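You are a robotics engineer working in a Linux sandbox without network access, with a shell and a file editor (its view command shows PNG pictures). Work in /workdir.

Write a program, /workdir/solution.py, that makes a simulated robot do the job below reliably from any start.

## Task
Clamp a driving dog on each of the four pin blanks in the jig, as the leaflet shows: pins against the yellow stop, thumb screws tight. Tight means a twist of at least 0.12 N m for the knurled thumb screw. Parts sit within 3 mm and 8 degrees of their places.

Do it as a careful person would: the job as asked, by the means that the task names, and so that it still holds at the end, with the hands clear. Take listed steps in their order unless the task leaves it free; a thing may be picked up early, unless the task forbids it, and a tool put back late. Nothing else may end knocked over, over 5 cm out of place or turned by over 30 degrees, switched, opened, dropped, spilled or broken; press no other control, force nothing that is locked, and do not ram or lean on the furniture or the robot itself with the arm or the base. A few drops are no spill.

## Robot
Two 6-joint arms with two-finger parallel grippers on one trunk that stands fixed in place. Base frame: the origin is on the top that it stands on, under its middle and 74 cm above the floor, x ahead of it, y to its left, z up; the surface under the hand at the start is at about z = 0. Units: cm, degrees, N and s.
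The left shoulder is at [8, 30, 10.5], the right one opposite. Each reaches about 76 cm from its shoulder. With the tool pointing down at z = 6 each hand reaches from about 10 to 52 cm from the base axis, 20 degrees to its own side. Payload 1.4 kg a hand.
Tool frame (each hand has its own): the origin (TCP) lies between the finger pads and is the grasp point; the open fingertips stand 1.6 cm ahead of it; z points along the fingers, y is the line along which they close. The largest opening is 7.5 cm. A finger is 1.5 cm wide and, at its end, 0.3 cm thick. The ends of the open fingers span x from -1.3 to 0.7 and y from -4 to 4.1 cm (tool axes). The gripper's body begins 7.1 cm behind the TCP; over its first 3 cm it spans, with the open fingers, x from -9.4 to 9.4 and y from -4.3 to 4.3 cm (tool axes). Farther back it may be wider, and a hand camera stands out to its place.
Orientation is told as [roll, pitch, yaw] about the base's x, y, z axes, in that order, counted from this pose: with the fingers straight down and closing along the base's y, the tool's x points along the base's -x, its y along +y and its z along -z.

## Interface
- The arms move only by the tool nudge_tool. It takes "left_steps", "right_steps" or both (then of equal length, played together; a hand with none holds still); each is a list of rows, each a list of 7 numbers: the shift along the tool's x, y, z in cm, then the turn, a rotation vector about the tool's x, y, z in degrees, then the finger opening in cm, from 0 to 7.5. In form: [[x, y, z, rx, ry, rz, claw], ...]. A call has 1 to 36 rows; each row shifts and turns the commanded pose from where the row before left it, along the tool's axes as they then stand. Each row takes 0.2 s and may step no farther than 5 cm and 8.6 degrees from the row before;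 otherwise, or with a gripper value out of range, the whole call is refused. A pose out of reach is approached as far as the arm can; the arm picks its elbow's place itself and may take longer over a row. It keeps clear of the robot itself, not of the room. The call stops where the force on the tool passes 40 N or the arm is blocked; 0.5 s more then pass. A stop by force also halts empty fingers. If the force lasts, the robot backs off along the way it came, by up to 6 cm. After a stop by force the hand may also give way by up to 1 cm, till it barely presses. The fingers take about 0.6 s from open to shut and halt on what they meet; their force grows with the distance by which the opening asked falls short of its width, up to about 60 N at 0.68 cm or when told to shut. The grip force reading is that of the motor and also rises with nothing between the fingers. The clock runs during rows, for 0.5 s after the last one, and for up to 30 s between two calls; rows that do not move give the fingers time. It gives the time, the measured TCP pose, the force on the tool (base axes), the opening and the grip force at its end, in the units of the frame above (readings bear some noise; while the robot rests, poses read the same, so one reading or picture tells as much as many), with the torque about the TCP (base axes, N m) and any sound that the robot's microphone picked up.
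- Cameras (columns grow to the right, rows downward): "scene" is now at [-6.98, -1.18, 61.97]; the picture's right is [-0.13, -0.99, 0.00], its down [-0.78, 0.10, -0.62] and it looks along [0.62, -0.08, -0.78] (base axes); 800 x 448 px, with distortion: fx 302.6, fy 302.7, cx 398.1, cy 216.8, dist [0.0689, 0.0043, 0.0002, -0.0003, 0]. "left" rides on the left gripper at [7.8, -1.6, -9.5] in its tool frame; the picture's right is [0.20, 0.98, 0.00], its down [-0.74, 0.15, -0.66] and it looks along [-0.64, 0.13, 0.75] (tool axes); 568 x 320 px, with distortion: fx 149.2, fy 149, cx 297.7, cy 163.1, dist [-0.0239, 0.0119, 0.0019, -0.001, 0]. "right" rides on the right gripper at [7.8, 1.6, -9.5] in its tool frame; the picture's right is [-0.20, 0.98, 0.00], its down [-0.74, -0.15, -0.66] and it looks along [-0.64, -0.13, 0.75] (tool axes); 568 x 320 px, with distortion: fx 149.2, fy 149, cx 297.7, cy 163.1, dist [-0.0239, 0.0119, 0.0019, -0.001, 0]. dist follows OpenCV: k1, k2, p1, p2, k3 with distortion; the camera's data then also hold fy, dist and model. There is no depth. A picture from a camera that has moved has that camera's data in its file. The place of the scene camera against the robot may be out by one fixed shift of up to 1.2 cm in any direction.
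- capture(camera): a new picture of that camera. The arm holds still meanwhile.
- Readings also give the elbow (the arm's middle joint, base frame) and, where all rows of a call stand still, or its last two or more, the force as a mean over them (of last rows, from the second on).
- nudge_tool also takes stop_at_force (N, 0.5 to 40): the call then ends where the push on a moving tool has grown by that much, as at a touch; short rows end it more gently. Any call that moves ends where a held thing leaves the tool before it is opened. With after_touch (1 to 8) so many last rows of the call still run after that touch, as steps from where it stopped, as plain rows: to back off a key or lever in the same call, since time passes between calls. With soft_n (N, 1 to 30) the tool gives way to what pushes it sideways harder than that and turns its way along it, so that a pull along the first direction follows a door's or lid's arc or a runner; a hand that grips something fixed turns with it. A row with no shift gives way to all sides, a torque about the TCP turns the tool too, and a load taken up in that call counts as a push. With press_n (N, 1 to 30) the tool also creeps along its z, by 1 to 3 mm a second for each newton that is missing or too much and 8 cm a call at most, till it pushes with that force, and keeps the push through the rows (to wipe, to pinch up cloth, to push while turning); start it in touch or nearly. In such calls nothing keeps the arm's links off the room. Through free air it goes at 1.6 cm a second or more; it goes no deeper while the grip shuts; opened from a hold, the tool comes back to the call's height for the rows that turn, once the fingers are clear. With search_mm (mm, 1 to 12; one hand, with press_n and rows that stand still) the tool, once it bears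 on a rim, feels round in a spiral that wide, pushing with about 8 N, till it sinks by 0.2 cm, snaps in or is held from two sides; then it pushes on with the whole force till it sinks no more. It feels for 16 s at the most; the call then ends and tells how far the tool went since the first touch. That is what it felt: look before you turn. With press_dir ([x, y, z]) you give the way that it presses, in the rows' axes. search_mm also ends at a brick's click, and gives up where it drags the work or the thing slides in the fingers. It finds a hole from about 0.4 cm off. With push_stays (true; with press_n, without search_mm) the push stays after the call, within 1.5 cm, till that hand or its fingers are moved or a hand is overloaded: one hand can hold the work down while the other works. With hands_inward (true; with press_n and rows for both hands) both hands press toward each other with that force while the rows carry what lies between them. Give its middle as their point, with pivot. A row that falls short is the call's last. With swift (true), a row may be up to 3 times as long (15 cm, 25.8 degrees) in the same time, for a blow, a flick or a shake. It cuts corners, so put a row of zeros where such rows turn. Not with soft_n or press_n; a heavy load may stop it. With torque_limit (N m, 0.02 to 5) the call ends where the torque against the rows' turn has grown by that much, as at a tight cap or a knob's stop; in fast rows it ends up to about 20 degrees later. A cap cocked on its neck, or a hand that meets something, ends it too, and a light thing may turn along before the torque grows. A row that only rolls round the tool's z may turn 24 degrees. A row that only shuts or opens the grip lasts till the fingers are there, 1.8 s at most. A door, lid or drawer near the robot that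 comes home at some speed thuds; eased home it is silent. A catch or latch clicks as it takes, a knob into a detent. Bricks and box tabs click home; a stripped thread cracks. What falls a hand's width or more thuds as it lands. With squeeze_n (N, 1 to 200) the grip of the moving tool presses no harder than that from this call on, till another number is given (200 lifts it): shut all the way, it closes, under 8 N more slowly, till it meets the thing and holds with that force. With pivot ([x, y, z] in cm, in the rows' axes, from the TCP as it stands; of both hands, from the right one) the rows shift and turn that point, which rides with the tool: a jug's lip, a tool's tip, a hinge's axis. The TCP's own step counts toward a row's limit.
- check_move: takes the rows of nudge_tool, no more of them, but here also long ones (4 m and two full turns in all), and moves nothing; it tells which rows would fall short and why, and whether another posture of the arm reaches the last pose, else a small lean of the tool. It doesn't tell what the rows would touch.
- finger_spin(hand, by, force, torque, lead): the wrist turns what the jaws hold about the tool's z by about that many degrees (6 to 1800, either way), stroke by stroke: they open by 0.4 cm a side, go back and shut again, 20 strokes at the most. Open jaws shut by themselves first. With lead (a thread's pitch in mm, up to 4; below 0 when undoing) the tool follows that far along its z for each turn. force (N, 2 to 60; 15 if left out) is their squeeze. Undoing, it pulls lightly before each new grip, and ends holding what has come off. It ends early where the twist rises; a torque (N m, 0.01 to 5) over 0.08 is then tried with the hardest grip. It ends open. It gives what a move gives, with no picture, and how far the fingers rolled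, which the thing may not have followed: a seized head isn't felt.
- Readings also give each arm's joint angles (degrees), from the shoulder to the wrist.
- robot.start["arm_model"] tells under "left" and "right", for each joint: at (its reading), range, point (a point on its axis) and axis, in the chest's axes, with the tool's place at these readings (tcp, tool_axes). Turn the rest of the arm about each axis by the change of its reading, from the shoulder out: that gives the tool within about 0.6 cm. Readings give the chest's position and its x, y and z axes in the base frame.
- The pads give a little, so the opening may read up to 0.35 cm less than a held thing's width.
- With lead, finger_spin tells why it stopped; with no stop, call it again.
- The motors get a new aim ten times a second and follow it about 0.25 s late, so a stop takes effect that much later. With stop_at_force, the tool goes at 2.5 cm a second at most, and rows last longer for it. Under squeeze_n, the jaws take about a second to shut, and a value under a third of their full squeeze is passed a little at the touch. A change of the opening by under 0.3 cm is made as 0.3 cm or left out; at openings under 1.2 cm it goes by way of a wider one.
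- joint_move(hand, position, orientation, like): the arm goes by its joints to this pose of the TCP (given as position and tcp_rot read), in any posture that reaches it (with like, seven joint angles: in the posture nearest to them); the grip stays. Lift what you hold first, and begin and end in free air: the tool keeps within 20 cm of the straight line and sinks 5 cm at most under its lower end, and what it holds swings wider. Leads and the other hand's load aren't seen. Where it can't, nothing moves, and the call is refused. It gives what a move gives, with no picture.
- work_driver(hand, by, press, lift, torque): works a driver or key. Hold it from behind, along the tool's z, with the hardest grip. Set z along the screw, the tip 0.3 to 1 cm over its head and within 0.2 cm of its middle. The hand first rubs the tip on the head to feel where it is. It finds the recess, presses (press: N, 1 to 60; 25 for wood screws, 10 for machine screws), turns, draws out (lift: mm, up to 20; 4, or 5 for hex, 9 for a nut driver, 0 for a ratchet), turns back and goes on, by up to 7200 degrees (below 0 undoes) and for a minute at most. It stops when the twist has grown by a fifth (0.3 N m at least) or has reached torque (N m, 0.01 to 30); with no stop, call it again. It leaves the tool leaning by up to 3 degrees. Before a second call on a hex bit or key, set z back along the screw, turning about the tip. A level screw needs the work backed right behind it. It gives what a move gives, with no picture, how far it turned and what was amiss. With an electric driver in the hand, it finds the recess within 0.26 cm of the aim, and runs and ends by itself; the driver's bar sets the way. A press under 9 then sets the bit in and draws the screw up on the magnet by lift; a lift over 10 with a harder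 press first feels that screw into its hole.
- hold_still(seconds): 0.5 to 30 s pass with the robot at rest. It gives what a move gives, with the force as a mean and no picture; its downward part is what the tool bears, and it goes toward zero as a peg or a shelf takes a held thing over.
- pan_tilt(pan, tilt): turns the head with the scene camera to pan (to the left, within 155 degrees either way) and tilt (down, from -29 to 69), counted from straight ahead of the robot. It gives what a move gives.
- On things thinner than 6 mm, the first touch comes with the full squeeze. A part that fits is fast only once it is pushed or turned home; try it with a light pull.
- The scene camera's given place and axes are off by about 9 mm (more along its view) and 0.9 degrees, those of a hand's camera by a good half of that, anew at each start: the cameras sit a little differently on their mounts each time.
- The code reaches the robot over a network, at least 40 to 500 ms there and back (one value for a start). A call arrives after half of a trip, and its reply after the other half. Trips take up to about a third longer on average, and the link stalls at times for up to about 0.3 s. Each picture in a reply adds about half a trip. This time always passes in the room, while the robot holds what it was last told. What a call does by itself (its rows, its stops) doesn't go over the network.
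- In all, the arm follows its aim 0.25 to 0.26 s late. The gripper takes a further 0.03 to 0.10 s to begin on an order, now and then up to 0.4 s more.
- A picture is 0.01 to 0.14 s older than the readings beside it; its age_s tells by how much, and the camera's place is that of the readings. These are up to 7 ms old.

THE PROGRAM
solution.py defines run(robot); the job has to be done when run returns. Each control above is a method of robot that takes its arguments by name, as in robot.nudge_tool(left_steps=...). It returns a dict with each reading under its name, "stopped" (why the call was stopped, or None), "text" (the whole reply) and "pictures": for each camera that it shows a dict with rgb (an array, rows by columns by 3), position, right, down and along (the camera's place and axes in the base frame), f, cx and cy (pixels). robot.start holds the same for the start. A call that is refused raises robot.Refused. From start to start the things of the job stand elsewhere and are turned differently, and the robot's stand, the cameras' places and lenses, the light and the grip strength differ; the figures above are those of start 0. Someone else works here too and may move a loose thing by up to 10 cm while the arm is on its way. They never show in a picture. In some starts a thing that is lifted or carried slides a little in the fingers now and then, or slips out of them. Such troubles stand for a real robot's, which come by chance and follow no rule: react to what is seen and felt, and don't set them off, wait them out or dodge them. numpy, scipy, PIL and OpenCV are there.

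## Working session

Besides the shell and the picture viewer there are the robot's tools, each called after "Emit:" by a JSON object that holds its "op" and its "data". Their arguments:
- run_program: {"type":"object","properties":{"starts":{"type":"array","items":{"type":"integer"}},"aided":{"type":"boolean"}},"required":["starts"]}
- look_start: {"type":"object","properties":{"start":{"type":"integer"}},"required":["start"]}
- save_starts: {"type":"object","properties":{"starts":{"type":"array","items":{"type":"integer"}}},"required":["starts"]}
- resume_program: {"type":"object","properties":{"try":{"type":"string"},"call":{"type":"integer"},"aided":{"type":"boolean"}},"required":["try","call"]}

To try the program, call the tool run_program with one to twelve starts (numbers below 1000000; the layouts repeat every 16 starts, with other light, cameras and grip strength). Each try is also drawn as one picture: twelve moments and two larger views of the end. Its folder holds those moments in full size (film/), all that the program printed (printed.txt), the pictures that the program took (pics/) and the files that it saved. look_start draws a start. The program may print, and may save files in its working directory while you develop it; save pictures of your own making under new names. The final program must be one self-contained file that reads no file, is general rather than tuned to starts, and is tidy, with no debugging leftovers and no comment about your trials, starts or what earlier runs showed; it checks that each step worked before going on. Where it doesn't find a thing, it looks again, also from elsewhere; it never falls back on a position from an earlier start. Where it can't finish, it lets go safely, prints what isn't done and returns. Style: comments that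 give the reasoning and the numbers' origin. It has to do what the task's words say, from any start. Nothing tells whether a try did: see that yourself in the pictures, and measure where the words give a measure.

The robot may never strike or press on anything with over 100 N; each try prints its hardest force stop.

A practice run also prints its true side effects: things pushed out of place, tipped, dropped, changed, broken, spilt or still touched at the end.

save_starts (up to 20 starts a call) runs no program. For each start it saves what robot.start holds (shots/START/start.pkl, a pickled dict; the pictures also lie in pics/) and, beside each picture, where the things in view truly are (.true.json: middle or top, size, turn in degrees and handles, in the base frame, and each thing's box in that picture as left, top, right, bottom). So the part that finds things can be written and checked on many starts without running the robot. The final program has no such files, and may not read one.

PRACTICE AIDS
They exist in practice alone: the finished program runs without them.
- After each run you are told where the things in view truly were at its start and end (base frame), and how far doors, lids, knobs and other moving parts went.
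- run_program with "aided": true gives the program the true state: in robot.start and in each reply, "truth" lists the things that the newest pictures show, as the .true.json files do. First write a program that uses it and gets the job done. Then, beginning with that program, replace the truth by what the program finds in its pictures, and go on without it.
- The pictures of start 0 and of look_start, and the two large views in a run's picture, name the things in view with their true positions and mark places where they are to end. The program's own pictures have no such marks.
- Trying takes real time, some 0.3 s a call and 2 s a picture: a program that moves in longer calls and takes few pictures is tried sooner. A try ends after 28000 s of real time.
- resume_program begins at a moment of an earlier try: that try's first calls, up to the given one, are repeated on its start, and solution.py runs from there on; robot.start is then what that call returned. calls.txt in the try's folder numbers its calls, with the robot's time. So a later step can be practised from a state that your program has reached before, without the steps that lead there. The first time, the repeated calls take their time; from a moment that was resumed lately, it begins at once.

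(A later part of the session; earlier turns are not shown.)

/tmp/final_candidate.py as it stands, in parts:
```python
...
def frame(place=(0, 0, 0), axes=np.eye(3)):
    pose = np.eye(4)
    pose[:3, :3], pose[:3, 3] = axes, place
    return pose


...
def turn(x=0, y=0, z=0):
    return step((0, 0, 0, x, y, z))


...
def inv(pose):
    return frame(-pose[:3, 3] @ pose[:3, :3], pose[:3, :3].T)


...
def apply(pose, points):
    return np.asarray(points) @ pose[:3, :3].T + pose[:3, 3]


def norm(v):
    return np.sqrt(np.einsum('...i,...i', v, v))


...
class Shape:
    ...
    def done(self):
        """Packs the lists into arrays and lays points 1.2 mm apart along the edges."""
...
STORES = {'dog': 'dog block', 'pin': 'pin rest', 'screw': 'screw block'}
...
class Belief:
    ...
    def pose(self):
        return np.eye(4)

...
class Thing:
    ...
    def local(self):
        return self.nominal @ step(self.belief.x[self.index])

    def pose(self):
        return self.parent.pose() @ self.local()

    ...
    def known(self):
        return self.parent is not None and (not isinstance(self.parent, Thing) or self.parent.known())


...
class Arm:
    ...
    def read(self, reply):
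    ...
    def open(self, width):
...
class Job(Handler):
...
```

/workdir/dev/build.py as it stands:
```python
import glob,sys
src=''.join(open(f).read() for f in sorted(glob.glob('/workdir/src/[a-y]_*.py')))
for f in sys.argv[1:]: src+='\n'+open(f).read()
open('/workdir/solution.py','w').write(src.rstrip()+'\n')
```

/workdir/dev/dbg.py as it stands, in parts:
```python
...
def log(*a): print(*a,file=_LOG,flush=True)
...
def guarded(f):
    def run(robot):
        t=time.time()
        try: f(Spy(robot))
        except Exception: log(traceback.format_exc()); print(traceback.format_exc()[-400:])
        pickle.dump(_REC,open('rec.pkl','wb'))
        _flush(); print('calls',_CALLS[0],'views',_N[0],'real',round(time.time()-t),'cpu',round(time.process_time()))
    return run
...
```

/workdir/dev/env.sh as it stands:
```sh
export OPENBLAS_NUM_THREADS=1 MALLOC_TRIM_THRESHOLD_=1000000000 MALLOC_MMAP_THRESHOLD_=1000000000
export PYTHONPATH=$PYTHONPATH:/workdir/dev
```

```bash
cd /workdir; . dev/env.sh; cat > dev/x13.py <<'EOF'
# moved-store test: the belief about a store is displaced, as if the store had been moved from there
_rng=[None]; _cnt={}
_fetch=Job.fetch
def fetch(s,kind):
    if _rng[0] is None:
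        _rng[0]=np.random.default_rng(int(abs(s.robot.start['left_position'][0]*100+s.robot.start['right_position'][1]*1e4)))
        for k in STORES: _cnt[k]=int(_rng[0].integers(4))
    rng=_rng[0]; store=s.stores[kind]
    if _cnt[kind]==len(s.done[kind]) and not s.failures:
        _cnt[kind]=-1; true=store.local()
        for _ in range(300):
            d=rng.uniform(3,10); a=rng.uniform(0,360)
            fake=frame(d*turn(z=a)[:3,0])@true@turn(z=rng.uniform(-25,25))
            pts=apply(fake,store.shape.points[::20])*(1,1,0)
            ok=all(norm(np.maximum(abs(apply(inv(t.pose()@t.shape.hull[0]),pts))-t.shape.hull[1],0)[:,:2]).min()>2 for t in (s.jig,s.leaflet,*s.stores.values()) if t.known() and t is not store)
            near=min(norm((fake[:3,3]-arm.chain.base)[:2]) for arm in s.arms)
            if ok and 19<near<66 and norm(fake[:2,3])>16:
                store.nominal=fake@inv(true)@store.nominal
                log('MOVED',store.kind,len(s.done[kind]),round(d,1),true[:2,3],'->',fake[:2,3]); print('moved',store.kind,len(s.done[kind]),round(d,1)); break
    return _fetch(s,kind)
Job.fetch=fetch
run=guarded(run)
EOF
rm -rf /tmp/src_backup_10; cp -r src /tmp/src_backup_10; python dev/build.py; cp solution.py /tmp/final_candidate.py; python dev/build.py dev/dbg.py dev/x13.py; python -c "import ast;ast.parse(open('solution.py').read())"
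```

```text
(no output)
```

Emit:
{"op": "run_program", "data": {"starts": [380,381,382,384,385,387,388,390,391,393], "aided": true}}

```text
start 380: the program ran to its end; ended at 654 s after 349 calls; force stops 0; side effects: none; picture: runs/041_start380/film.png
truly, at the start (base frame, cm): tailed driving dog middle [24.8, -59.3, 3.7], turned -102.0 degrees; plain pin blank middle [21.7, -0.7, 2.6], turned -102.0 degrees; tailed driving dog middle [23.5, -65.5, 3.7], turned -102.0 degrees; plain pin blank middle [20.8, -4.8, 2.6], turned -102.0 degrees; tailed driving dog middle [31.1, -60.6, 3.7], turned -102.0 degrees; plain pin blank middle [19.9, -8.9, 2.6], turned -102.0 degrees; tailed driving dog middle [29.8, -66.9, 3.7], turned -102.0 degrees; plain pin blank middle [19.0, -13.0, 2.6], turned -102.0 degrees; knurled thumb screw middle [7.5, -56.6, 1.8], turned -89.0 degrees; knurled thumb screw middle [7.5, -61.8, 1.8], turned -89.0 degrees; knurled thumb screw middle [12.7, -56.6, 1.8], turned -89.0 degrees; knurled thumb screw middle [12.7, -61.8, 1.8], turned -89.0 degrees; screw block middle [10.1, -59.2, 0.9], turned -89.0 degrees; dog block middle [27.3, -63.1, 1.4], turned -102.0 degrees; brown crate middle [57.0, 15.5, 5.2], turned -87.0 degrees; pin rest middle [20.4, -6.9, 1.4], turned -102.0 degrees
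truly, at the end (base frame, cm): tailed driving dog middle [25.4, -33.5, 4.3], turned -92.0 degrees; plain pin blank middle [20.0, -33.5, 5.6], turned 90.0 degrees; tailed driving dog middle [25.4, -26.5, 4.3], turned 90.0 degrees; plain pin blank middle [20.0, -26.5, 5.6], turned 90.0 degrees; plain pin blank middle [20.0, -47.5, 5.6], turned 90.0 degrees; tailed driving dog middle [25.4, -47.5, 4.3], turned -90.0 degrees; plain pin blank middle [19.0, -13.0, 2.6], turned -102.0 degrees; knurled thumb screw middle [7.5, -56.6, 1.8], turned -89.0 degrees; knurled thumb screw middle [7.5, -61.8, 1.8], turned -89.0 degrees; knurled thumb screw middle [12.7, -56.6, 1.8], turned -89.0 degrees; knurled thumb screw middle [12.7, -61.8, 1.8], turned -89.0 degrees; screw block middle [10.1, -59.2, 0.9], turned -89.0 degrees; dog block middle [27.3, -63.1, 1.4], turned -102.0 degrees; brown crate middle [57.0, 15.5, 5.2], turned -87.0 degrees; pin rest middle [20.4, -6.9, 1.4], turned -102.0 degrees
moved dog block 3 5.5
Trouble with a dog: the dog block is not seen where it should be
Trouble with a pin: right arm: out of reach
moved pin rest 3 6.5
Trouble with a pin: the pin rest is not seen where it should be
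Trouble with a pin: the pin rest is out of reach
Trouble with a pin: the pin rest is out of reach
Trouble with a pin: the pin rest is out of reach
Trouble with a pin: the pin rest is out of reach
Trouble with a pin: the pin rest is out of reach
Trouble with a pin: the pin rest is out of reach
Trouble with a pin: the pin rest is out of reach
Trouble with a pin: the pin rest is out of reach
Trouble with a pin: the pin rest is out of reach
NOT done; only 4 of 4 dogs seated, 3 of 4 pins against the stop, 0 of 4 screws tight
calls 349 views 111 real 918 cpu 201

start 381: the program ran to its end; ended at 1715 s after 774 calls; force stops 0; side effects: none; picture: runs/041_start381/film.png
truly, at the start (base frame, cm): tailed driving dog middle [34.0, -37.9, 3.7], turned -95.0 degrees; plain pin blank middle [33.8, 25.9, 2.6], turned -100.0 degrees; tailed driving dog middle [33.5, -44.3, 3.7], turned -95.0 degrees; plain pin blank middle [33.1, 21.8, 2.6], turned -100.0 degrees; tailed driving dog middle [40.4, -38.5, 3.7], turned -95.0 degrees; plain pin blank middle [32.3, 17.7, 2.6], turned -100.0 degrees; tailed driving dog middle [39.8, -44.9, 3.7], turned -95.0 degrees; plain pin blank middle [31.5, 13.5, 2.6], turned -100.0 degrees; knurled thumb screw middle [19.8, -41.2, 1.8], turned -116.0 degrees; knurled thumb screw middle [17.5, -45.8, 1.8], turned -116.0 degrees; knurled thumb screw middle [24.4, -43.5, 1.8], turned -116.0 degrees; knurled thumb screw middle [22.1, -48.2, 1.8], turned -116.0 degrees; screw block middle [21.0, -44.7, 0.9], turned -116.0 degrees; pin rest middle [32.7, 19.7, 1.4], turned -100.0 degrees; dog block middle [36.9, -41.4, 1.4], turned -95.0 degrees; brown crate middle [67.0, 35.5, 5.2], turned -87.0 degrees
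truly, at the end (base frame, cm): tailed driving dog middle [35.4, -13.5, 4.3], turned -89.0 degrees; plain pin blank middle [30.0, -13.5, 5.6], turned -90.0 degrees; tailed driving dog middle [35.4, -6.5, 4.3], turned 92.0 degrees; plain pin blank middle [30.0, -6.5, 5.6], turned -90.0 degrees; tailed driving dog middle [35.4, -20.5, 4.3], turned 90.0 degrees; plain pin blank middle [30.0, -27.5, 5.6], turned -90.0 degrees; tailed driving dog middle [35.4, -27.5, 4.3], turned 92.0 degrees; plain pin blank middle [30.0, -20.5, 5.6], turned 90.0 degrees; knurled thumb screw middle [35.4, -27.5, 7.6], turned -68.0 degrees; knurled thumb screw middle [35.4, -20.5, 7.6], turned -40.0 degrees; knurled thumb screw middle [35.4, -13.5, 7.6], turned -49.0 degrees; knurled thumb screw middle [35.4, -6.5, 7.6], turned -7.0 degrees; screw block middle [20.9, -44.7, 0.9], turned -116.0 degrees; dog block middle [36.9, -41.4, 1.4], turned -95.0 degrees; pin rest middle [32.7, 19.7, 1.4], turned -100.0 degrees; brown crate middle [67.0, 35.5, 5.2], turned -87.0 degrees
moved dog block 1 5.2
moved pin rest 2 6.8
Trouble with a pin: the pin rest is not seen where it should be
moved screw block 3 7.7
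Trouble with a screw: the screw block is not seen where it should be
Trouble with a screw: the screw is not seen where it should be
Done: 4 of 4 dogs seated, 4 of 4 pins against the stop, 4 of 4 screws tight
calls 774 views 232 real 1698 cpu 276

start 382: the program ran to its end; ended at 2076 s after 1006 calls; force stops 0; side effects: none; picture: runs/041_start382/film.png
truly, at the start (base frame, cm): tailed driving dog middle [15.6, -6.2, 3.7], turned -166.0 degrees; plain pin blank middle [79.7, 13.2, 2.6], turned -161.0 degrees; tailed driving dog middle [9.4, -7.8, 3.7], turned -166.0 degrees; plain pin blank middle [75.7, 11.8, 2.6], turned -161.0 degrees; tailed driving dog middle [17.1, -12.4, 3.7], turned -166.0 degrees; plain pin blank middle [71.8, 10.4, 2.6], turned -161.0 degrees; tailed driving dog middle [10.9, -14.0, 3.7], turned -166.0 degrees; plain pin blank middle [67.8, 9.0, 2.6], turned -161.0 degrees; knurled thumb screw middle [25.1, 17.9, 1.8], turned -180.0 degrees; knurled thumb screw middle [19.9, 17.9, 1.8], turned -180.0 degrees; knurled thumb screw middle [25.1, 12.7, 1.8], turned -180.0 degrees; knurled thumb screw middle [19.9, 12.7, 1.8], turned -180.0 degrees; screw block middle [22.5, 15.3, 0.9], turned -180.0 degrees; dog block middle [13.3, -10.1, 1.4], turned -166.0 degrees; pin rest middle [73.8, 11.1, 1.4], turned -161.0 degrees
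truly, at the end (base frame, cm): tailed driving dog middle [32.5, -5.4, 4.3], turned -179.0 degrees; plain pin blank middle [53.5, 0.0, 5.6], turned -180.0 degrees; tailed driving dog middle [39.5, -5.4, 4.3], turned -179.0 degrees; plain pin blank middle [46.5, 0.0, 5.6], turned -180.0 degrees; tailed driving dog middle [53.5, -5.4, 4.3], turned -180.0 degrees; plain pin blank middle [39.5, 0.0, 5.6], turned -180.0 degrees; tailed driving dog middle [46.5, -5.4, 4.3], turned 179.0 degrees; plain pin blank middle [32.5, 0.0, 5.6], turned -180.0 degrees; knurled thumb screw middle [53.5, -5.4, 7.6], turned 140.0 degrees; knurled thumb screw middle [46.5, -5.4, 7.6], turned 138.0 degrees; knurled thumb screw middle [39.5, -5.4, 7.6], turned 162.0 degrees; knurled thumb screw middle [32.5, -5.4, 7.6], turned 152.0 degrees; dog block middle [13.3, -10.1, 1.4], turned -166.0 degrees; screw block middle [22.5, 15.3, 0.9], turned 180.0 degrees
Trouble with a dog: right arm: stopped in row 8 (right hand): the held thing left the tool; the commanded pose is now the measured one
moved dog block 1 4.8
Trouble with a dog: the dog block is not seen where it should be
moved pin rest 0 6.7
Trouble with a pin: that is out of reach of the left arm
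moved screw block 0 8.5
Trouble with a screw: the screw block is not seen where it should be
Done: 4 of 4 dogs seated, 4 of 4 pins against the stop, 4 of 4 screws tight
calls 1006 views 297 real 1951 cpu 306

start 384: the program ran to its end; ended at 2317 s after 989 calls; force stops 0; side effects: none; picture: runs/041_start384/film.png
truly, at the start (base frame, cm): tailed driving dog middle [20.6, -3.4, 3.7], turned -176.0 degrees; plain pin blank middle [79.5, 10.1, 2.6], turned -148.0 degrees; tailed driving dog middle [14.2, -3.9, 3.7], turned -176.0 degrees; plain pin blank middle [76.0, 7.8, 2.6], turned -148.0 degrees; tailed driving dog middle [21.0, -9.8, 3.7], turned -176.0 degrees; plain pin blank middle [72.4, 5.6, 2.6], turned -148.0 degrees; tailed driving dog middle [14.6, -10.3, 3.7], turned -176.0 degrees; plain pin blank middle [68.9, 3.3, 2.6], turned -148.0 degrees; knurled thumb screw middle [27.3, 15.3, 1.8], turned 152.0 degrees; knurled thumb screw middle [22.7, 17.7, 1.8], turned 152.0 degrees; knurled thumb screw middle [24.9, 10.7, 1.8], turned 152.0 degrees; knurled thumb screw middle [20.3, 13.1, 1.8], turned 152.0 degrees; screw block middle [23.8, 14.2, 0.9], turned 152.0 degrees; leaflet middle [64.5, -29.4, 13.3], turned -159.0 degrees; dog block middle [17.6, -6.8, 1.4], turned -176.0 degrees; pin rest middle [74.2, 6.7, 1.4], turned -148.0 degrees
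truly, at the end (base frame, cm): tailed driving dog middle [39.5, -5.4, 4.3], turned 178.0 degrees; plain pin blank middle [53.5, 0.0, 5.6], turned -180.0 degrees; tailed driving dog middle [32.5, -5.4, 4.3], turned -179.0 degrees; plain pin blank middle [46.5, 0.0, 5.6], turned -180.0 degrees; tailed driving dog middle [53.5, -5.4, 4.3], turned -179.0 degrees; plain pin blank middle [32.5, 0.0, 5.6], turned -180.0 degrees; tailed driving dog middle [46.5, -5.4, 4.3], turned -178.0 degrees; plain pin blank middle [39.5, 0.0, 5.6], turned -180.0 degrees; knurled thumb screw middle [46.5, -5.4, 7.6], turned 121.0 degrees; knurled thumb screw middle [53.5, -5.4, 7.6], turned 111.0 degrees; knurled thumb screw middle [32.5, -5.4, 7.6], turned 132.0 degrees; knurled thumb screw middle [39.5, -5.4, 7.6], turned 118.0 degrees; dog block middle [17.6, -6.8, 1.4], turned -176.0 degrees; screw block middle [23.8, 14.1, 0.9], turned 153.0 degrees
Trouble with a dog: there is no room to put the dog down
Trouble with a dog: there is no room to put the dog down
moved dog block 2 5.1
moved pin rest 2 9.6
Trouble with a pin: the pin rest is not seen where it should be
moved screw block 3 3.9
Trouble with a screw: the screw block is not seen where it should be
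Done: 4 of 4 dogs seated, 4 of 4 pins against the stop, 4 of 4 screws tight
calls 989 views 278 real 1945 cpu 228

start 385: the program ran to its end; ended at 1738 s after 731 calls; force stops 0; side effects: none; picture: runs/041_start385/film.png
truly, at the start (base frame, cm): tailed driving dog middle [34.8, -43.9, 3.7], turned -92.0 degrees; plain pin blank middle [27.8, 26.2, 2.6], turned -83.0 degrees; tailed driving dog middle [34.5, -50.3, 3.7], turned -92.0 degrees; plain pin blank middle [28.3, 22.0, 2.6], turned -83.0 degrees; tailed driving dog middle [41.2, -44.2, 3.7], turned -92.0 degrees; plain pin blank middle [28.8, 17.9, 2.6], turned -83.0 degrees; tailed driving dog middle [40.9, -50.6, 3.7], turned -92.0 degrees; plain pin blank middle [29.3, 13.7, 2.6], turned -83.0 degrees; knurled thumb screw middle [23.0, -39.0, 1.8], turned -92.0 degrees; knurled thumb screw middle [22.8, -44.2, 1.8], turned -92.0 degrees; knurled thumb screw middle [28.2, -39.2, 1.8], turned -92.0 degrees; knurled thumb screw middle [28.0, -44.4, 1.8], turned -92.0 degrees; pin rest middle [28.6, 19.9, 1.4], turned -83.0 degrees; screw block middle [25.5, -41.7, 0.9], turned -92.0 degrees; dog block middle [37.8, -47.3, 1.4], turned -92.0 degrees; brown crate middle [67.0, 35.5, 5.2], turned -87.0 degrees
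truly, at the end (base frame, cm): tailed driving dog middle [35.4, -27.5, 4.3], turned 91.0 degrees; plain pin blank middle [30.0, -6.5, 5.6], turned -90.0 degrees; tailed driving dog middle [35.4, -13.5, 4.3], turned 89.0 degrees; plain pin blank middle [30.0, -13.5, 5.6], turned -90.0 degrees; tailed driving dog middle [35.4, -20.5, 4.3], turned 88.0 degrees; plain pin blank middle [30.0, -20.5, 5.6], turned -90.0 degrees; tailed driving dog middle [35.4, -6.5, 4.3], turned 92.0 degrees; plain pin blank middle [30.0, -27.5, 5.6], turned -90.0 degrees; knurled thumb screw middle [35.4, -20.5, 7.6], turned -52.0 degrees; knurled thumb screw middle [35.4, -27.5, 7.6], turned -59.0 degrees; knurled thumb screw middle [35.4, -6.5, 7.6], turned -29.0 degrees; knurled thumb screw middle [35.4, -13.5, 7.6], turned -21.0 degrees; screw block middle [25.6, -41.7, 0.9], turned -93.0 degrees; pin rest middle [28.6, 19.9, 1.4], turned -83.0 degrees; dog block middle [37.8, -47.3, 1.4], turned -93.0 degrees; brown crate middle [67.0, 35.5, 5.2], turned -87.0 degrees
moved dog block 1 5.9
moved pin rest 2 6.3
Trouble with a pin: the pin rest is not seen where it should be
moved screw block 2 7.1
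Done: 4 of 4 dogs seated, 4 of 4 pins against the stop, 4 of 4 screws tight
calls 731 views 213 real 1645 cpu 219

start 387: the program ran to its end; ended at 845 s after 471 calls; force stops 0; side effects: none; picture: runs/041_start387/film.png
truly, at the start (base frame, cm): tailed driving dog middle [23.4, -60.8, 3.7], turned -73.0 degrees; plain pin blank middle [22.0, -0.7, 2.6], turned -97.0 degrees; tailed driving dog middle [25.3, -66.9, 3.7], turned -73.0 degrees; plain pin blank middle [21.4, -4.8, 2.6], turned -97.0 degrees; tailed driving dog middle [29.5, -58.9, 3.7], turned -73.0 degrees; plain pin blank middle [20.9, -9.0, 2.6], turned -97.0 degrees; tailed driving dog middle [31.4, -65.0, 3.7], turned -73.0 degrees; plain pin blank middle [20.4, -13.2, 2.6], turned -97.0 degrees; knurled thumb screw middle [2.2, -53.4, 1.8], turned -99.0 degrees; knurled thumb screw middle [1.4, -58.5, 1.8], turned -99.0 degrees; knurled thumb screw middle [7.3, -54.2, 1.8], turned -99.0 degrees; knurled thumb screw middle [6.5, -59.3, 1.8], turned -99.0 degrees; leaflet middle [49.2, -47.6, 13.3], turned -92.0 degrees; brown crate middle [57.0, 15.5, 5.2], turned -87.0 degrees; pin rest middle [21.2, -6.9, 1.4], turned -97.0 degrees; dog block middle [27.4, -62.9, 1.4], turned -73.0 degrees
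truly, at the end (base frame, cm): tailed driving dog middle [25.4, -26.5, 4.3], turned 90.0 degrees; plain pin blank middle [20.0, -33.5, 5.6], turned 90.0 degrees; tailed driving dog middle [25.4, -47.5, 4.3], turned -90.0 degrees; plain pin blank middle [20.0, -26.5, 5.6], turned -90.0 degrees; tailed driving dog middle [25.4, -33.5, 4.3], turned -92.0 degrees; plain pin blank middle [20.0, -40.5, 5.6], turned -90.0 degrees; plain pin blank middle [20.4, -13.2, 2.6], turned -97.0 degrees; knurled thumb screw middle [2.2, -53.4, 1.8], turned -99.0 degrees; knurled thumb screw middle [1.4, -58.5, 1.8], turned -99.0 degrees; knurled thumb screw middle [7.3, -54.2, 1.8], turned -99.0 degrees; knurled thumb screw middle [6.5, -59.3, 1.8], turned -99.0 degrees; screw block middle [4.4, -56.4, 0.9], turned -99.0 degrees; pin rest middle [21.2, -6.9, 1.4], turned -97.0 degrees; dog block middle [27.4, -62.9, 1.4], turned -73.0 degrees; brown crate middle [57.0, 15.5, 5.2], turned -87.0 degrees; leaflet middle [49.2, -47.6, 13.3], turned -92.0 degrees
moved dog block 1 3.3
Trouble with a dog: the dog block is not seen where it should be
moved pin rest 3 5.8
Trouble with a pin: the pin rest is not seen where it should be
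Trouble with a pin: not found: pin rest
Trouble with a pin: the pin rest is not seen where it should be
Trouble with a pin: not found: pin rest
Trouble with a pin: the pin rest is not seen where it should be
Trouble with a pin: not found: pin rest
Trouble with a pin: the pin rest is not seen where it should be
Trouble with a pin: not found: pin rest
Trouble with a pin: the pin rest is not seen where it should be
Trouble with a pin: not found: pin rest
NOT done; only 4 of 4 dogs seated, 3 of 4 pins against the stop, 0 of 4 screws tight
calls 471 views 186 real 1090 cpu 227

start 388: the program ran to its end; ended at 1930 s after 746 calls; force stops 0; side effects: none; picture: runs/041_start388/film.png
truly, at the start (base frame, cm): tailed driving dog middle [33.3, -41.8, 3.7], turned -67.0 degrees; plain pin blank middle [31.5, 31.6, 2.6], turned -73.0 degrees; tailed driving dog middle [35.8, -47.7, 3.7], turned -67.0 degrees; plain pin blank middle [32.8, 27.6, 2.6], turned -73.0 degrees; tailed driving dog middle [39.2, -39.4, 3.7], turned -67.0 degrees; plain pin blank middle [34.0, 23.6, 2.6], turned -73.0 degrees; tailed driving dog middle [41.7, -45.3, 3.7], turned -67.0 degrees; plain pin blank middle [35.2, 19.6, 2.6], turned -73.0 degrees; knurled thumb screw middle [19.1, -38.8, 1.8], turned -80.0 degrees; knurled thumb screw middle [20.0, -43.9, 1.8], turned -80.0 degrees; knurled thumb screw middle [24.2, -37.9, 1.8], turned -80.0 degrees; knurled thumb screw middle [25.1, -43.0, 1.8], turned -80.0 degrees; pin rest middle [33.4, 25.6, 1.4], turned -73.0 degrees; screw block middle [22.1, -40.9, 0.9], turned -80.0 degrees; dog block middle [37.5, -43.5, 1.4], turned -67.0 degrees; brown crate middle [67.0, 35.5, 5.2], turned -87.0 degrees
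truly, at the end (base frame, cm): tailed driving dog middle [35.4, -20.5, 4.3], turned -89.0 degrees; plain pin blank middle [30.0, -6.5, 5.6], turned -90.0 degrees; tailed driving dog middle [35.4, -6.5, 4.3], turned 90.0 degrees; plain pin blank middle [30.0, -20.5, 5.6], turned -90.0 degrees; tailed driving dog middle [35.4, -13.5, 4.3], turned 91.0 degrees; plain pin blank middle [30.0, -13.5, 5.6], turned -90.0 degrees; tailed driving dog middle [35.4, -27.5, 4.3], turned 91.0 degrees; plain pin blank middle [30.0, -27.5, 5.6], turned -90.0 degrees; knurled thumb screw middle [35.4, -27.5, 7.6], turned 11.0 degrees; knurled thumb screw middle [35.4, -13.5, 7.6], turned -9.0 degrees; knurled thumb screw middle [35.4, -20.5, 7.6], turned -39.0 degrees; knurled thumb screw middle [35.4, -6.5, 7.6], turned -11.0 degrees; pin rest middle [33.4, 25.6, 1.4], turned -73.0 degrees; screw block middle [22.2, -40.9, 0.9], turned -79.0 degrees; dog block middle [37.5, -43.5, 1.4], turned -67.0 degrees; brown crate middle [67.0, 35.5, 5.2], turned -87.0 degrees
moved dog block 2 9.0
Trouble with a dog: the dog block is not seen where it should be
moved pin rest 1 6.6
Trouble with a pin: the pin rest is not seen where it should be
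moved screw block 0 3.6
Done: 4 of 4 dogs seated, 4 of 4 pins against the stop, 4 of 4 screws tight
calls 746 views 221 real 1738 cpu 248

start 390: the program ran to its end; ended at 1582 s after 732 calls; force stops 0; side effects: none; picture: runs/041_start390/film.png
truly, at the start (base frame, cm): tailed driving dog middle [35.5, -58.8, 3.7], turned -89.0 degrees; plain pin blank middle [36.9, -3.7, 2.6], turned -115.0 degrees; tailed driving dog middle [35.6, -65.2, 3.7], turned -89.0 degrees; plain pin blank middle [35.1, -7.5, 2.6], turned -115.0 degrees; tailed driving dog middle [41.9, -58.7, 3.7], turned -89.0 degrees; plain pin blank middle [33.3, -11.3, 2.6], turned -115.0 degrees; tailed driving dog middle [42.0, -65.1, 3.7], turned -89.0 degrees; plain pin blank middle [31.6, -15.1, 2.6], turned -115.0 degrees; knurled thumb screw middle [22.6, -59.5, 1.8], turned -77.0 degrees; knurled thumb screw middle [23.7, -64.6, 1.8], turned -77.0 degrees; knurled thumb screw middle [27.6, -58.4, 1.8], turned -77.0 degrees; knurled thumb screw middle [28.8, -63.4, 1.8], turned -77.0 degrees; leaflet middle [57.2, -32.0, 13.3], turned -87.0 degrees; pin rest middle [34.2, -9.4, 1.4], turned -115.0 degrees; brown crate middle [67.0, 15.5, 5.2], turned -87.0 degrees; dog block middle [38.8, -62.0, 1.4], turned -89.0 degrees
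truly, at the end (base frame, cm): tailed driving dog middle [35.4, -26.5, 4.3], turned 89.0 degrees; plain pin blank middle [30.0, -47.5, 5.6], turned -90.0 degrees; tailed driving dog middle [35.4, -40.5, 4.3], turned -88.0 degrees; plain pin blank middle [30.0, -26.5, 5.6], turned -90.0 degrees; tailed driving dog middle [35.4, -33.5, 4.3], turned -89.0 degrees; plain pin blank middle [30.0, -40.5, 5.6], turned -90.0 degrees; tailed driving dog middle [35.4, -47.5, 4.3], turned -91.0 degrees; plain pin blank middle [30.0, -33.5, 5.6], turned -90.0 degrees; knurled thumb screw middle [35.4, -26.5, 7.6], turned -11.0 degrees; knurled thumb screw middle [35.4, -33.5, 7.6], turned -20.0 degrees; knurled thumb screw middle [35.4, -40.5, 7.6], turned -48.0 degrees; knurled thumb screw middle [35.4, -47.5, 7.6], turned -52.0 degrees; pin rest middle [34.2, -9.5, 1.4], turned -115.0 degrees; brown crate middle [67.0, 15.5, 5.2], turned -87.0 degrees
moved dog block 0 9.7
Trouble with a dog: the dog block is not seen where it should be
moved pin rest 0 9.3
Trouble with a pin: the pin rest is not seen where it should be
moved screw block 1 3.9
Done: 4 of 4 dogs seated, 4 of 4 pins against the stop, 4 of 4 screws tight
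calls 732 views 222 real 1608 cpu 230

start 391: the program ran to its end; ended at 1724 s after 769 calls; force stops 0; side effects: none; picture: runs/041_start391/film.png
truly, at the start (base frame, cm): tailed driving dog middle [33.4, -40.0, 3.7], turned -75.0 degrees; plain pin blank middle [35.0, 27.9, 2.6], turned -123.0 degrees; tailed driving dog middle [35.0, -46.2, 3.7], turned -75.0 degrees; plain pin blank middle [32.7, 24.4, 2.6], turned -123.0 degrees; tailed driving dog middle [39.6, -38.4, 3.7], turned -75.0 degrees; plain pin blank middle [30.5, 20.8, 2.6], turned -123.0 degrees; tailed driving dog middle [41.2, -44.6, 3.7], turned -75.0 degrees; plain pin blank middle [28.2, 17.3, 2.6], turned -123.0 degrees; knurled thumb screw middle [15.6, -40.5, 1.8], turned -73.0 degrees; knurled thumb screw middle [17.0, -45.4, 1.8], turned -73.0 degrees; knurled thumb screw middle [20.5, -39.0, 1.8], turned -73.0 degrees; knurled thumb screw middle [22.0, -44.0, 1.8], turned -73.0 degrees; pin rest middle [31.6, 22.6, 1.4], turned -123.0 degrees; screw block middle [18.8, -42.2, 0.9], turned -73.0 degrees; dog block middle [37.3, -42.3, 1.4], turned -75.0 degrees; brown crate middle [67.0, 35.5, 5.2], turned -87.0 degrees
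truly, at the end (base frame, cm): tailed driving dog middle [35.4, -27.5, 4.3], turned -89.0 degrees; plain pin blank middle [30.0, -13.5, 5.6], turned -90.0 degrees; tailed driving dog middle [35.4, -20.5, 4.3], turned -91.0 degrees; plain pin blank middle [30.0, -20.5, 5.6], turned -90.0 degrees; tailed driving dog middle [35.4, -6.5, 4.3], turned 90.0 degrees; plain pin blank middle [30.0, -6.5, 5.6], turned -90.0 degrees; tailed driving dog middle [35.4, -13.5, 4.3], turned 88.0 degrees; plain pin blank middle [30.0, -27.5, 5.6], turned 90.0 degrees; knurled thumb screw middle [35.4, -20.5, 7.6], turned -51.0 degrees; knurled thumb screw middle [35.4, -13.5, 7.6], turned 9.0 degrees; knurled thumb screw middle [35.4, -27.5, 7.6], turned -59.0 degrees; knurled thumb screw middle [35.4, -6.5, 7.6], turned 0.0 degrees; screw block middle [18.7, -42.2, 0.9], turned -73.0 degrees; pin rest middle [31.6, 22.6, 1.4], turned -123.0 degrees; dog block middle [37.3, -42.3, 1.4], turned -75.0 degrees; leaflet middle [56.6, -25.1, 13.3], turned -92.0 degrees
moved dog block 1 9.6
Trouble with a dog: the dog block is not seen where it should be
moved pin rest 0 9.1
Trouble with a pin: the pin rest is not seen where it should be
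moved screw block 0 9.4
Trouble with a screw: the screw block is not seen where it should be
Done: 4 of 4 dogs seated, 4 of 4 pins against the stop, 4 of 4 screws tight
calls 769 views 220 real 1630 cpu 221

start 393: the program ran to its end; ended at 1953 s after 744 calls; force stops 0; side effects: none; picture: runs/041_start393/film.png
truly, at the start (base frame, cm): tailed driving dog middle [35.2, -38.6, 3.7], turned -102.0 degrees; plain pin blank middle [31.8, 28.4, 2.6], turned -118.0 degrees; tailed driving dog middle [33.9, -44.9, 3.7], turned -102.0 degrees; plain pin blank middle [29.8, 24.7, 2.6], turned -118.0 degrees; tailed driving dog middle [41.5, -40.0, 3.7], turned -102.0 degrees; plain pin blank middle [27.8, 21.0, 2.6], turned -118.0 degrees; tailed driving dog middle [40.2, -46.2, 3.7], turned -102.0 degrees; plain pin blank middle [25.8, 17.3, 2.6], turned -118.0 degrees; knurled thumb screw middle [22.3, -37.4, 1.8], turned -111.0 degrees; knurled thumb screw middle [20.4, -42.3, 1.8], turned -111.0 degrees; knurled thumb screw middle [27.1, -39.3, 1.8], turned -111.0 degrees; knurled thumb screw middle [25.3, -44.2, 1.8], turned -111.0 degrees; pin rest middle [28.8, 22.8, 1.4], turned -118.0 degrees; screw block middle [23.8, -40.8, 0.9], turned -111.0 degrees; dog block middle [37.7, -42.4, 1.4], turned -102.0 degrees; brown crate middle [67.0, 35.5, 5.2], turned -87.0 degrees
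truly, at the end (base frame, cm): tailed driving dog middle [35.4, -13.5, 4.3], turned -89.0 degrees; plain pin blank middle [30.0, -13.5, 5.6], turned -90.0 degrees; tailed driving dog middle [35.4, -6.5, 4.3], turned 91.0 degrees; plain pin blank middle [30.0, -6.5, 5.6], turned -90.0 degrees; tailed driving dog middle [35.4, -20.5, 4.3], turned 91.0 degrees; plain pin blank middle [30.0, -20.5, 5.6], turned -90.0 degrees; tailed driving dog middle [35.4, -27.5, 4.3], turned 91.0 degrees; plain pin blank middle [30.0, -27.5, 5.6], turned 90.0 degrees; knurled thumb screw middle [35.4, -13.5, 7.6], turned -48.0 degrees; knurled thumb screw middle [35.4, -20.5, 7.6], turned -49.0 degrees; knurled thumb screw middle [35.4, -27.5, 7.6], turned -89.0 degrees; knurled thumb screw middle [35.4, -6.5, 7.6], turned -49.0 degrees; pin rest middle [28.8, 22.8, 1.4], turned -118.0 degrees; screw block middle [23.8, -40.8, 0.9], turned -111.0 degrees; dog block middle [37.7, -42.4, 1.4], turned -102.0 degrees
moved dog block 3 3.0
moved pin rest 1 3.2
Trouble with a pin: the pin rest is not seen where it should be
moved screw block 3 9.9
Trouble with a screw: the screw block is not seen where it should be
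Done: 4 of 4 dogs seated, 4 of 4 pins against the stop, 4 of 4 screws tight
calls 744 views 222 real 1714 cpu 205
```

```bash
cd /workdir; wc -l src/*.py; cat src/j_bench.py
```

```text
    93 src/a_geometry.py
   120 src/b_chain.py
   167 src/c_shapes.py
   113 src/d_belief.py
   271 src/e_view.py
   111 src/f_plan_view.py
   281 src/g_arm.py
   140 src/h_room.py
   101 src/i_grasp.py
    91 src/j_bench.py
   155 src/k_eyes.py
   235 src/l_hand.py
   276 src/m_job.py
   221 src/m_loose.py
   124 src/n_run.py
  2499 total
# ------------------------------------------------------------------------ finding the things

ON_TABLE = np.array([1, 1, .03, .05, .05, 5])  # a thing that stands flat can only slide and turn
# The play that a part has in its hole or notch.
IN_STORE = {'dog': (.05, .05, .03, 1, 1, 3), 'pin': (.15, .06, .03, 0, .2, .6),
            'screw': (.05, .05, .03, 1.5, 1.5, 0)}
SYMMETRY = {'jig': 360, 'leaflet': 360, 'dog block': 180, 'pin rest': 180, 'screw block': 90}
# Balls (x, y, z, radius) round the post that carries the head.
MAST = np.array([(0, 0, 1, 6.3), (-1, 0, 6, 4.5)] + [(-z / 4, 0, z, 3.3) for z in range(10, 45, 4)])


class Bench:
    """The robot and the things before it, as far as they are known."""

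    def __init__(self, robot):
        self.robot, self.belief, self.dice = robot, Belief(), np.random.default_rng(0)
        belief = self.belief
        self.arms = [Arm(robot, belief, side) for side in ('left', 'right')]
        head = Thing(belief, 'head', belief, spread=[.6] * 3 + [0] * 3)
        self.overhead = Thing(belief, 'camera', head, spread=[.5, .5, .8, .6, .6, .6])
        self.jig, self.leaflet = Thing(belief, 'jig'), Thing(belief, 'leaflet')
        self.stores = {kind: Thing(belief, name) for kind, name in STORES.items()}
        self.parts = {kind: [Thing(belief, kind, store, place, IN_STORE[kind]) for place in PLACES[kind]]
                      for kind, store in self.stores.items()}
        self.things = [self.jig, self.leaflet, *self.stores.values(), *sum(self.parts.values(), [])]
        # No wall stands where the arms were at first, nor within elbow room of their bases.
        self.unwalled = [extent(*arm.balls(arm.angles(), arm.hand(arm.width))) for arm in self.arms]
        self.unwalled.append(extent(np.array([arm.chain.base for arm in self.arms]), np.full(2, 16)))

    def open_to(self):
        """How far toward each bearing there is no wall. Walls aren't sought in the pictures."""
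        places = [thing.pose()[:2, 3] for thing in (self.jig, *self.stores.values()) if thing.known()]
        return np.max(self.unwalled + [place @ BEARINGS + 5 for place in places], 0)

    def group(self, thing):
        """The thing and the parts that rest on it."""
        return [thing] + [part for part in self.things if part.parent is thing]

    def view(self, arm=None, picture=None):
        """A new picture from an arm's camera or, with no arm, from the head's."""
        name = arm.side if arm else 'scene'
        picture = picture or self.robot.capture(camera=name)['pictures'][name]
        if not arm:
            self.overhead.nominal = camera_pose(picture)
        centres, radii = [MAST[:, :3]], [MAST[:, 3]]
        for other in self.arms:
            c, r = other.balls(other.angles(), other.hand(other.width, other is not arm))
            if other is arm:  # its own hand is known to the pixel, and its links are behind it
                c, r = np.delete(c, range(7, 14), 0), np.delete(r, range(7, 14)) + .17
            centres.append(c)
            radii.append(r + (other is not arm))
        balls = np.concatenate(centres), np.concatenate(radii)
        return View(picture, arm.eye if arm else self.overhead, self.things, balls)

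    def find(self, thing, view):
        """Seeks a thing that stands on the table all over a picture; tells whether it was found."""
        before = thing.parent and thing.local()
        group, kind = self.group(thing), thing.kind
        thing.parent = None
        doubt, yaws = np.zeros(TABLE.shape[:2]), [(yaw, 0) for yaw in range(0, SYMMETRY[kind], 6)]
        for other in (self.jig, *self.stores.values()):
            if other.known():
                middle, half, _ = other.shape.hull
                doubt += 9 * (abs(apply(inv(other.pose() @ middle), TABLE)) < half + 3)[..., :2].all(2)
        if before is not None:  # it is moved by 10 cm at most, and its last parts don't tell its turn
            doubt += .15 * ramp(norm(TABLE - before[:3, 3]), 12, 25)
            heading = gap(np.eye(4), before)[5]
            yaws = [(heading + yaw, min(abs(yaw) / 300, .1)) for yaw in range(-180, 180, 6)]
        marks = pattern(kind, [part.nominal for part in group[1:]])
        spread, best = ON_TABLE * (1 if thing is self.jig or len(group) == 5 else 2), None
        for _, (score, place) in zip(range(3), TopView(view).candidates(marks, yaws, doubt)):
            if score < .15 or best and score < .7 * best[2]:
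                break
            # Four dogs stand in a square, but their block and their rings are not square.
            for pose in (place, place @ turn(z=90))[:1 + (kind == 'dog block' and len(group) == 5)]:
                thing.put(self.belief, pose, spread)
                fit = view.fit(group)
                # Clutter can pass either test, but it doesn't do well in both.
                likely = fit.count > 60 and fit.quality + min(score, .5) > 1.05
                if likely and (not best or fit.merit() > best[0].merit()):
                    best = fit, pose, score
        if best:
            thing.put(self.belief, best[1], ON_TABLE * (9, 9, 1, 1, 1, 4))
            view.accept(thing, best[0])
        elif before is None:
            thing.parent = None
        else:
            thing.put(self.belief, before, ON_TABLE)
        return bool(best)
```

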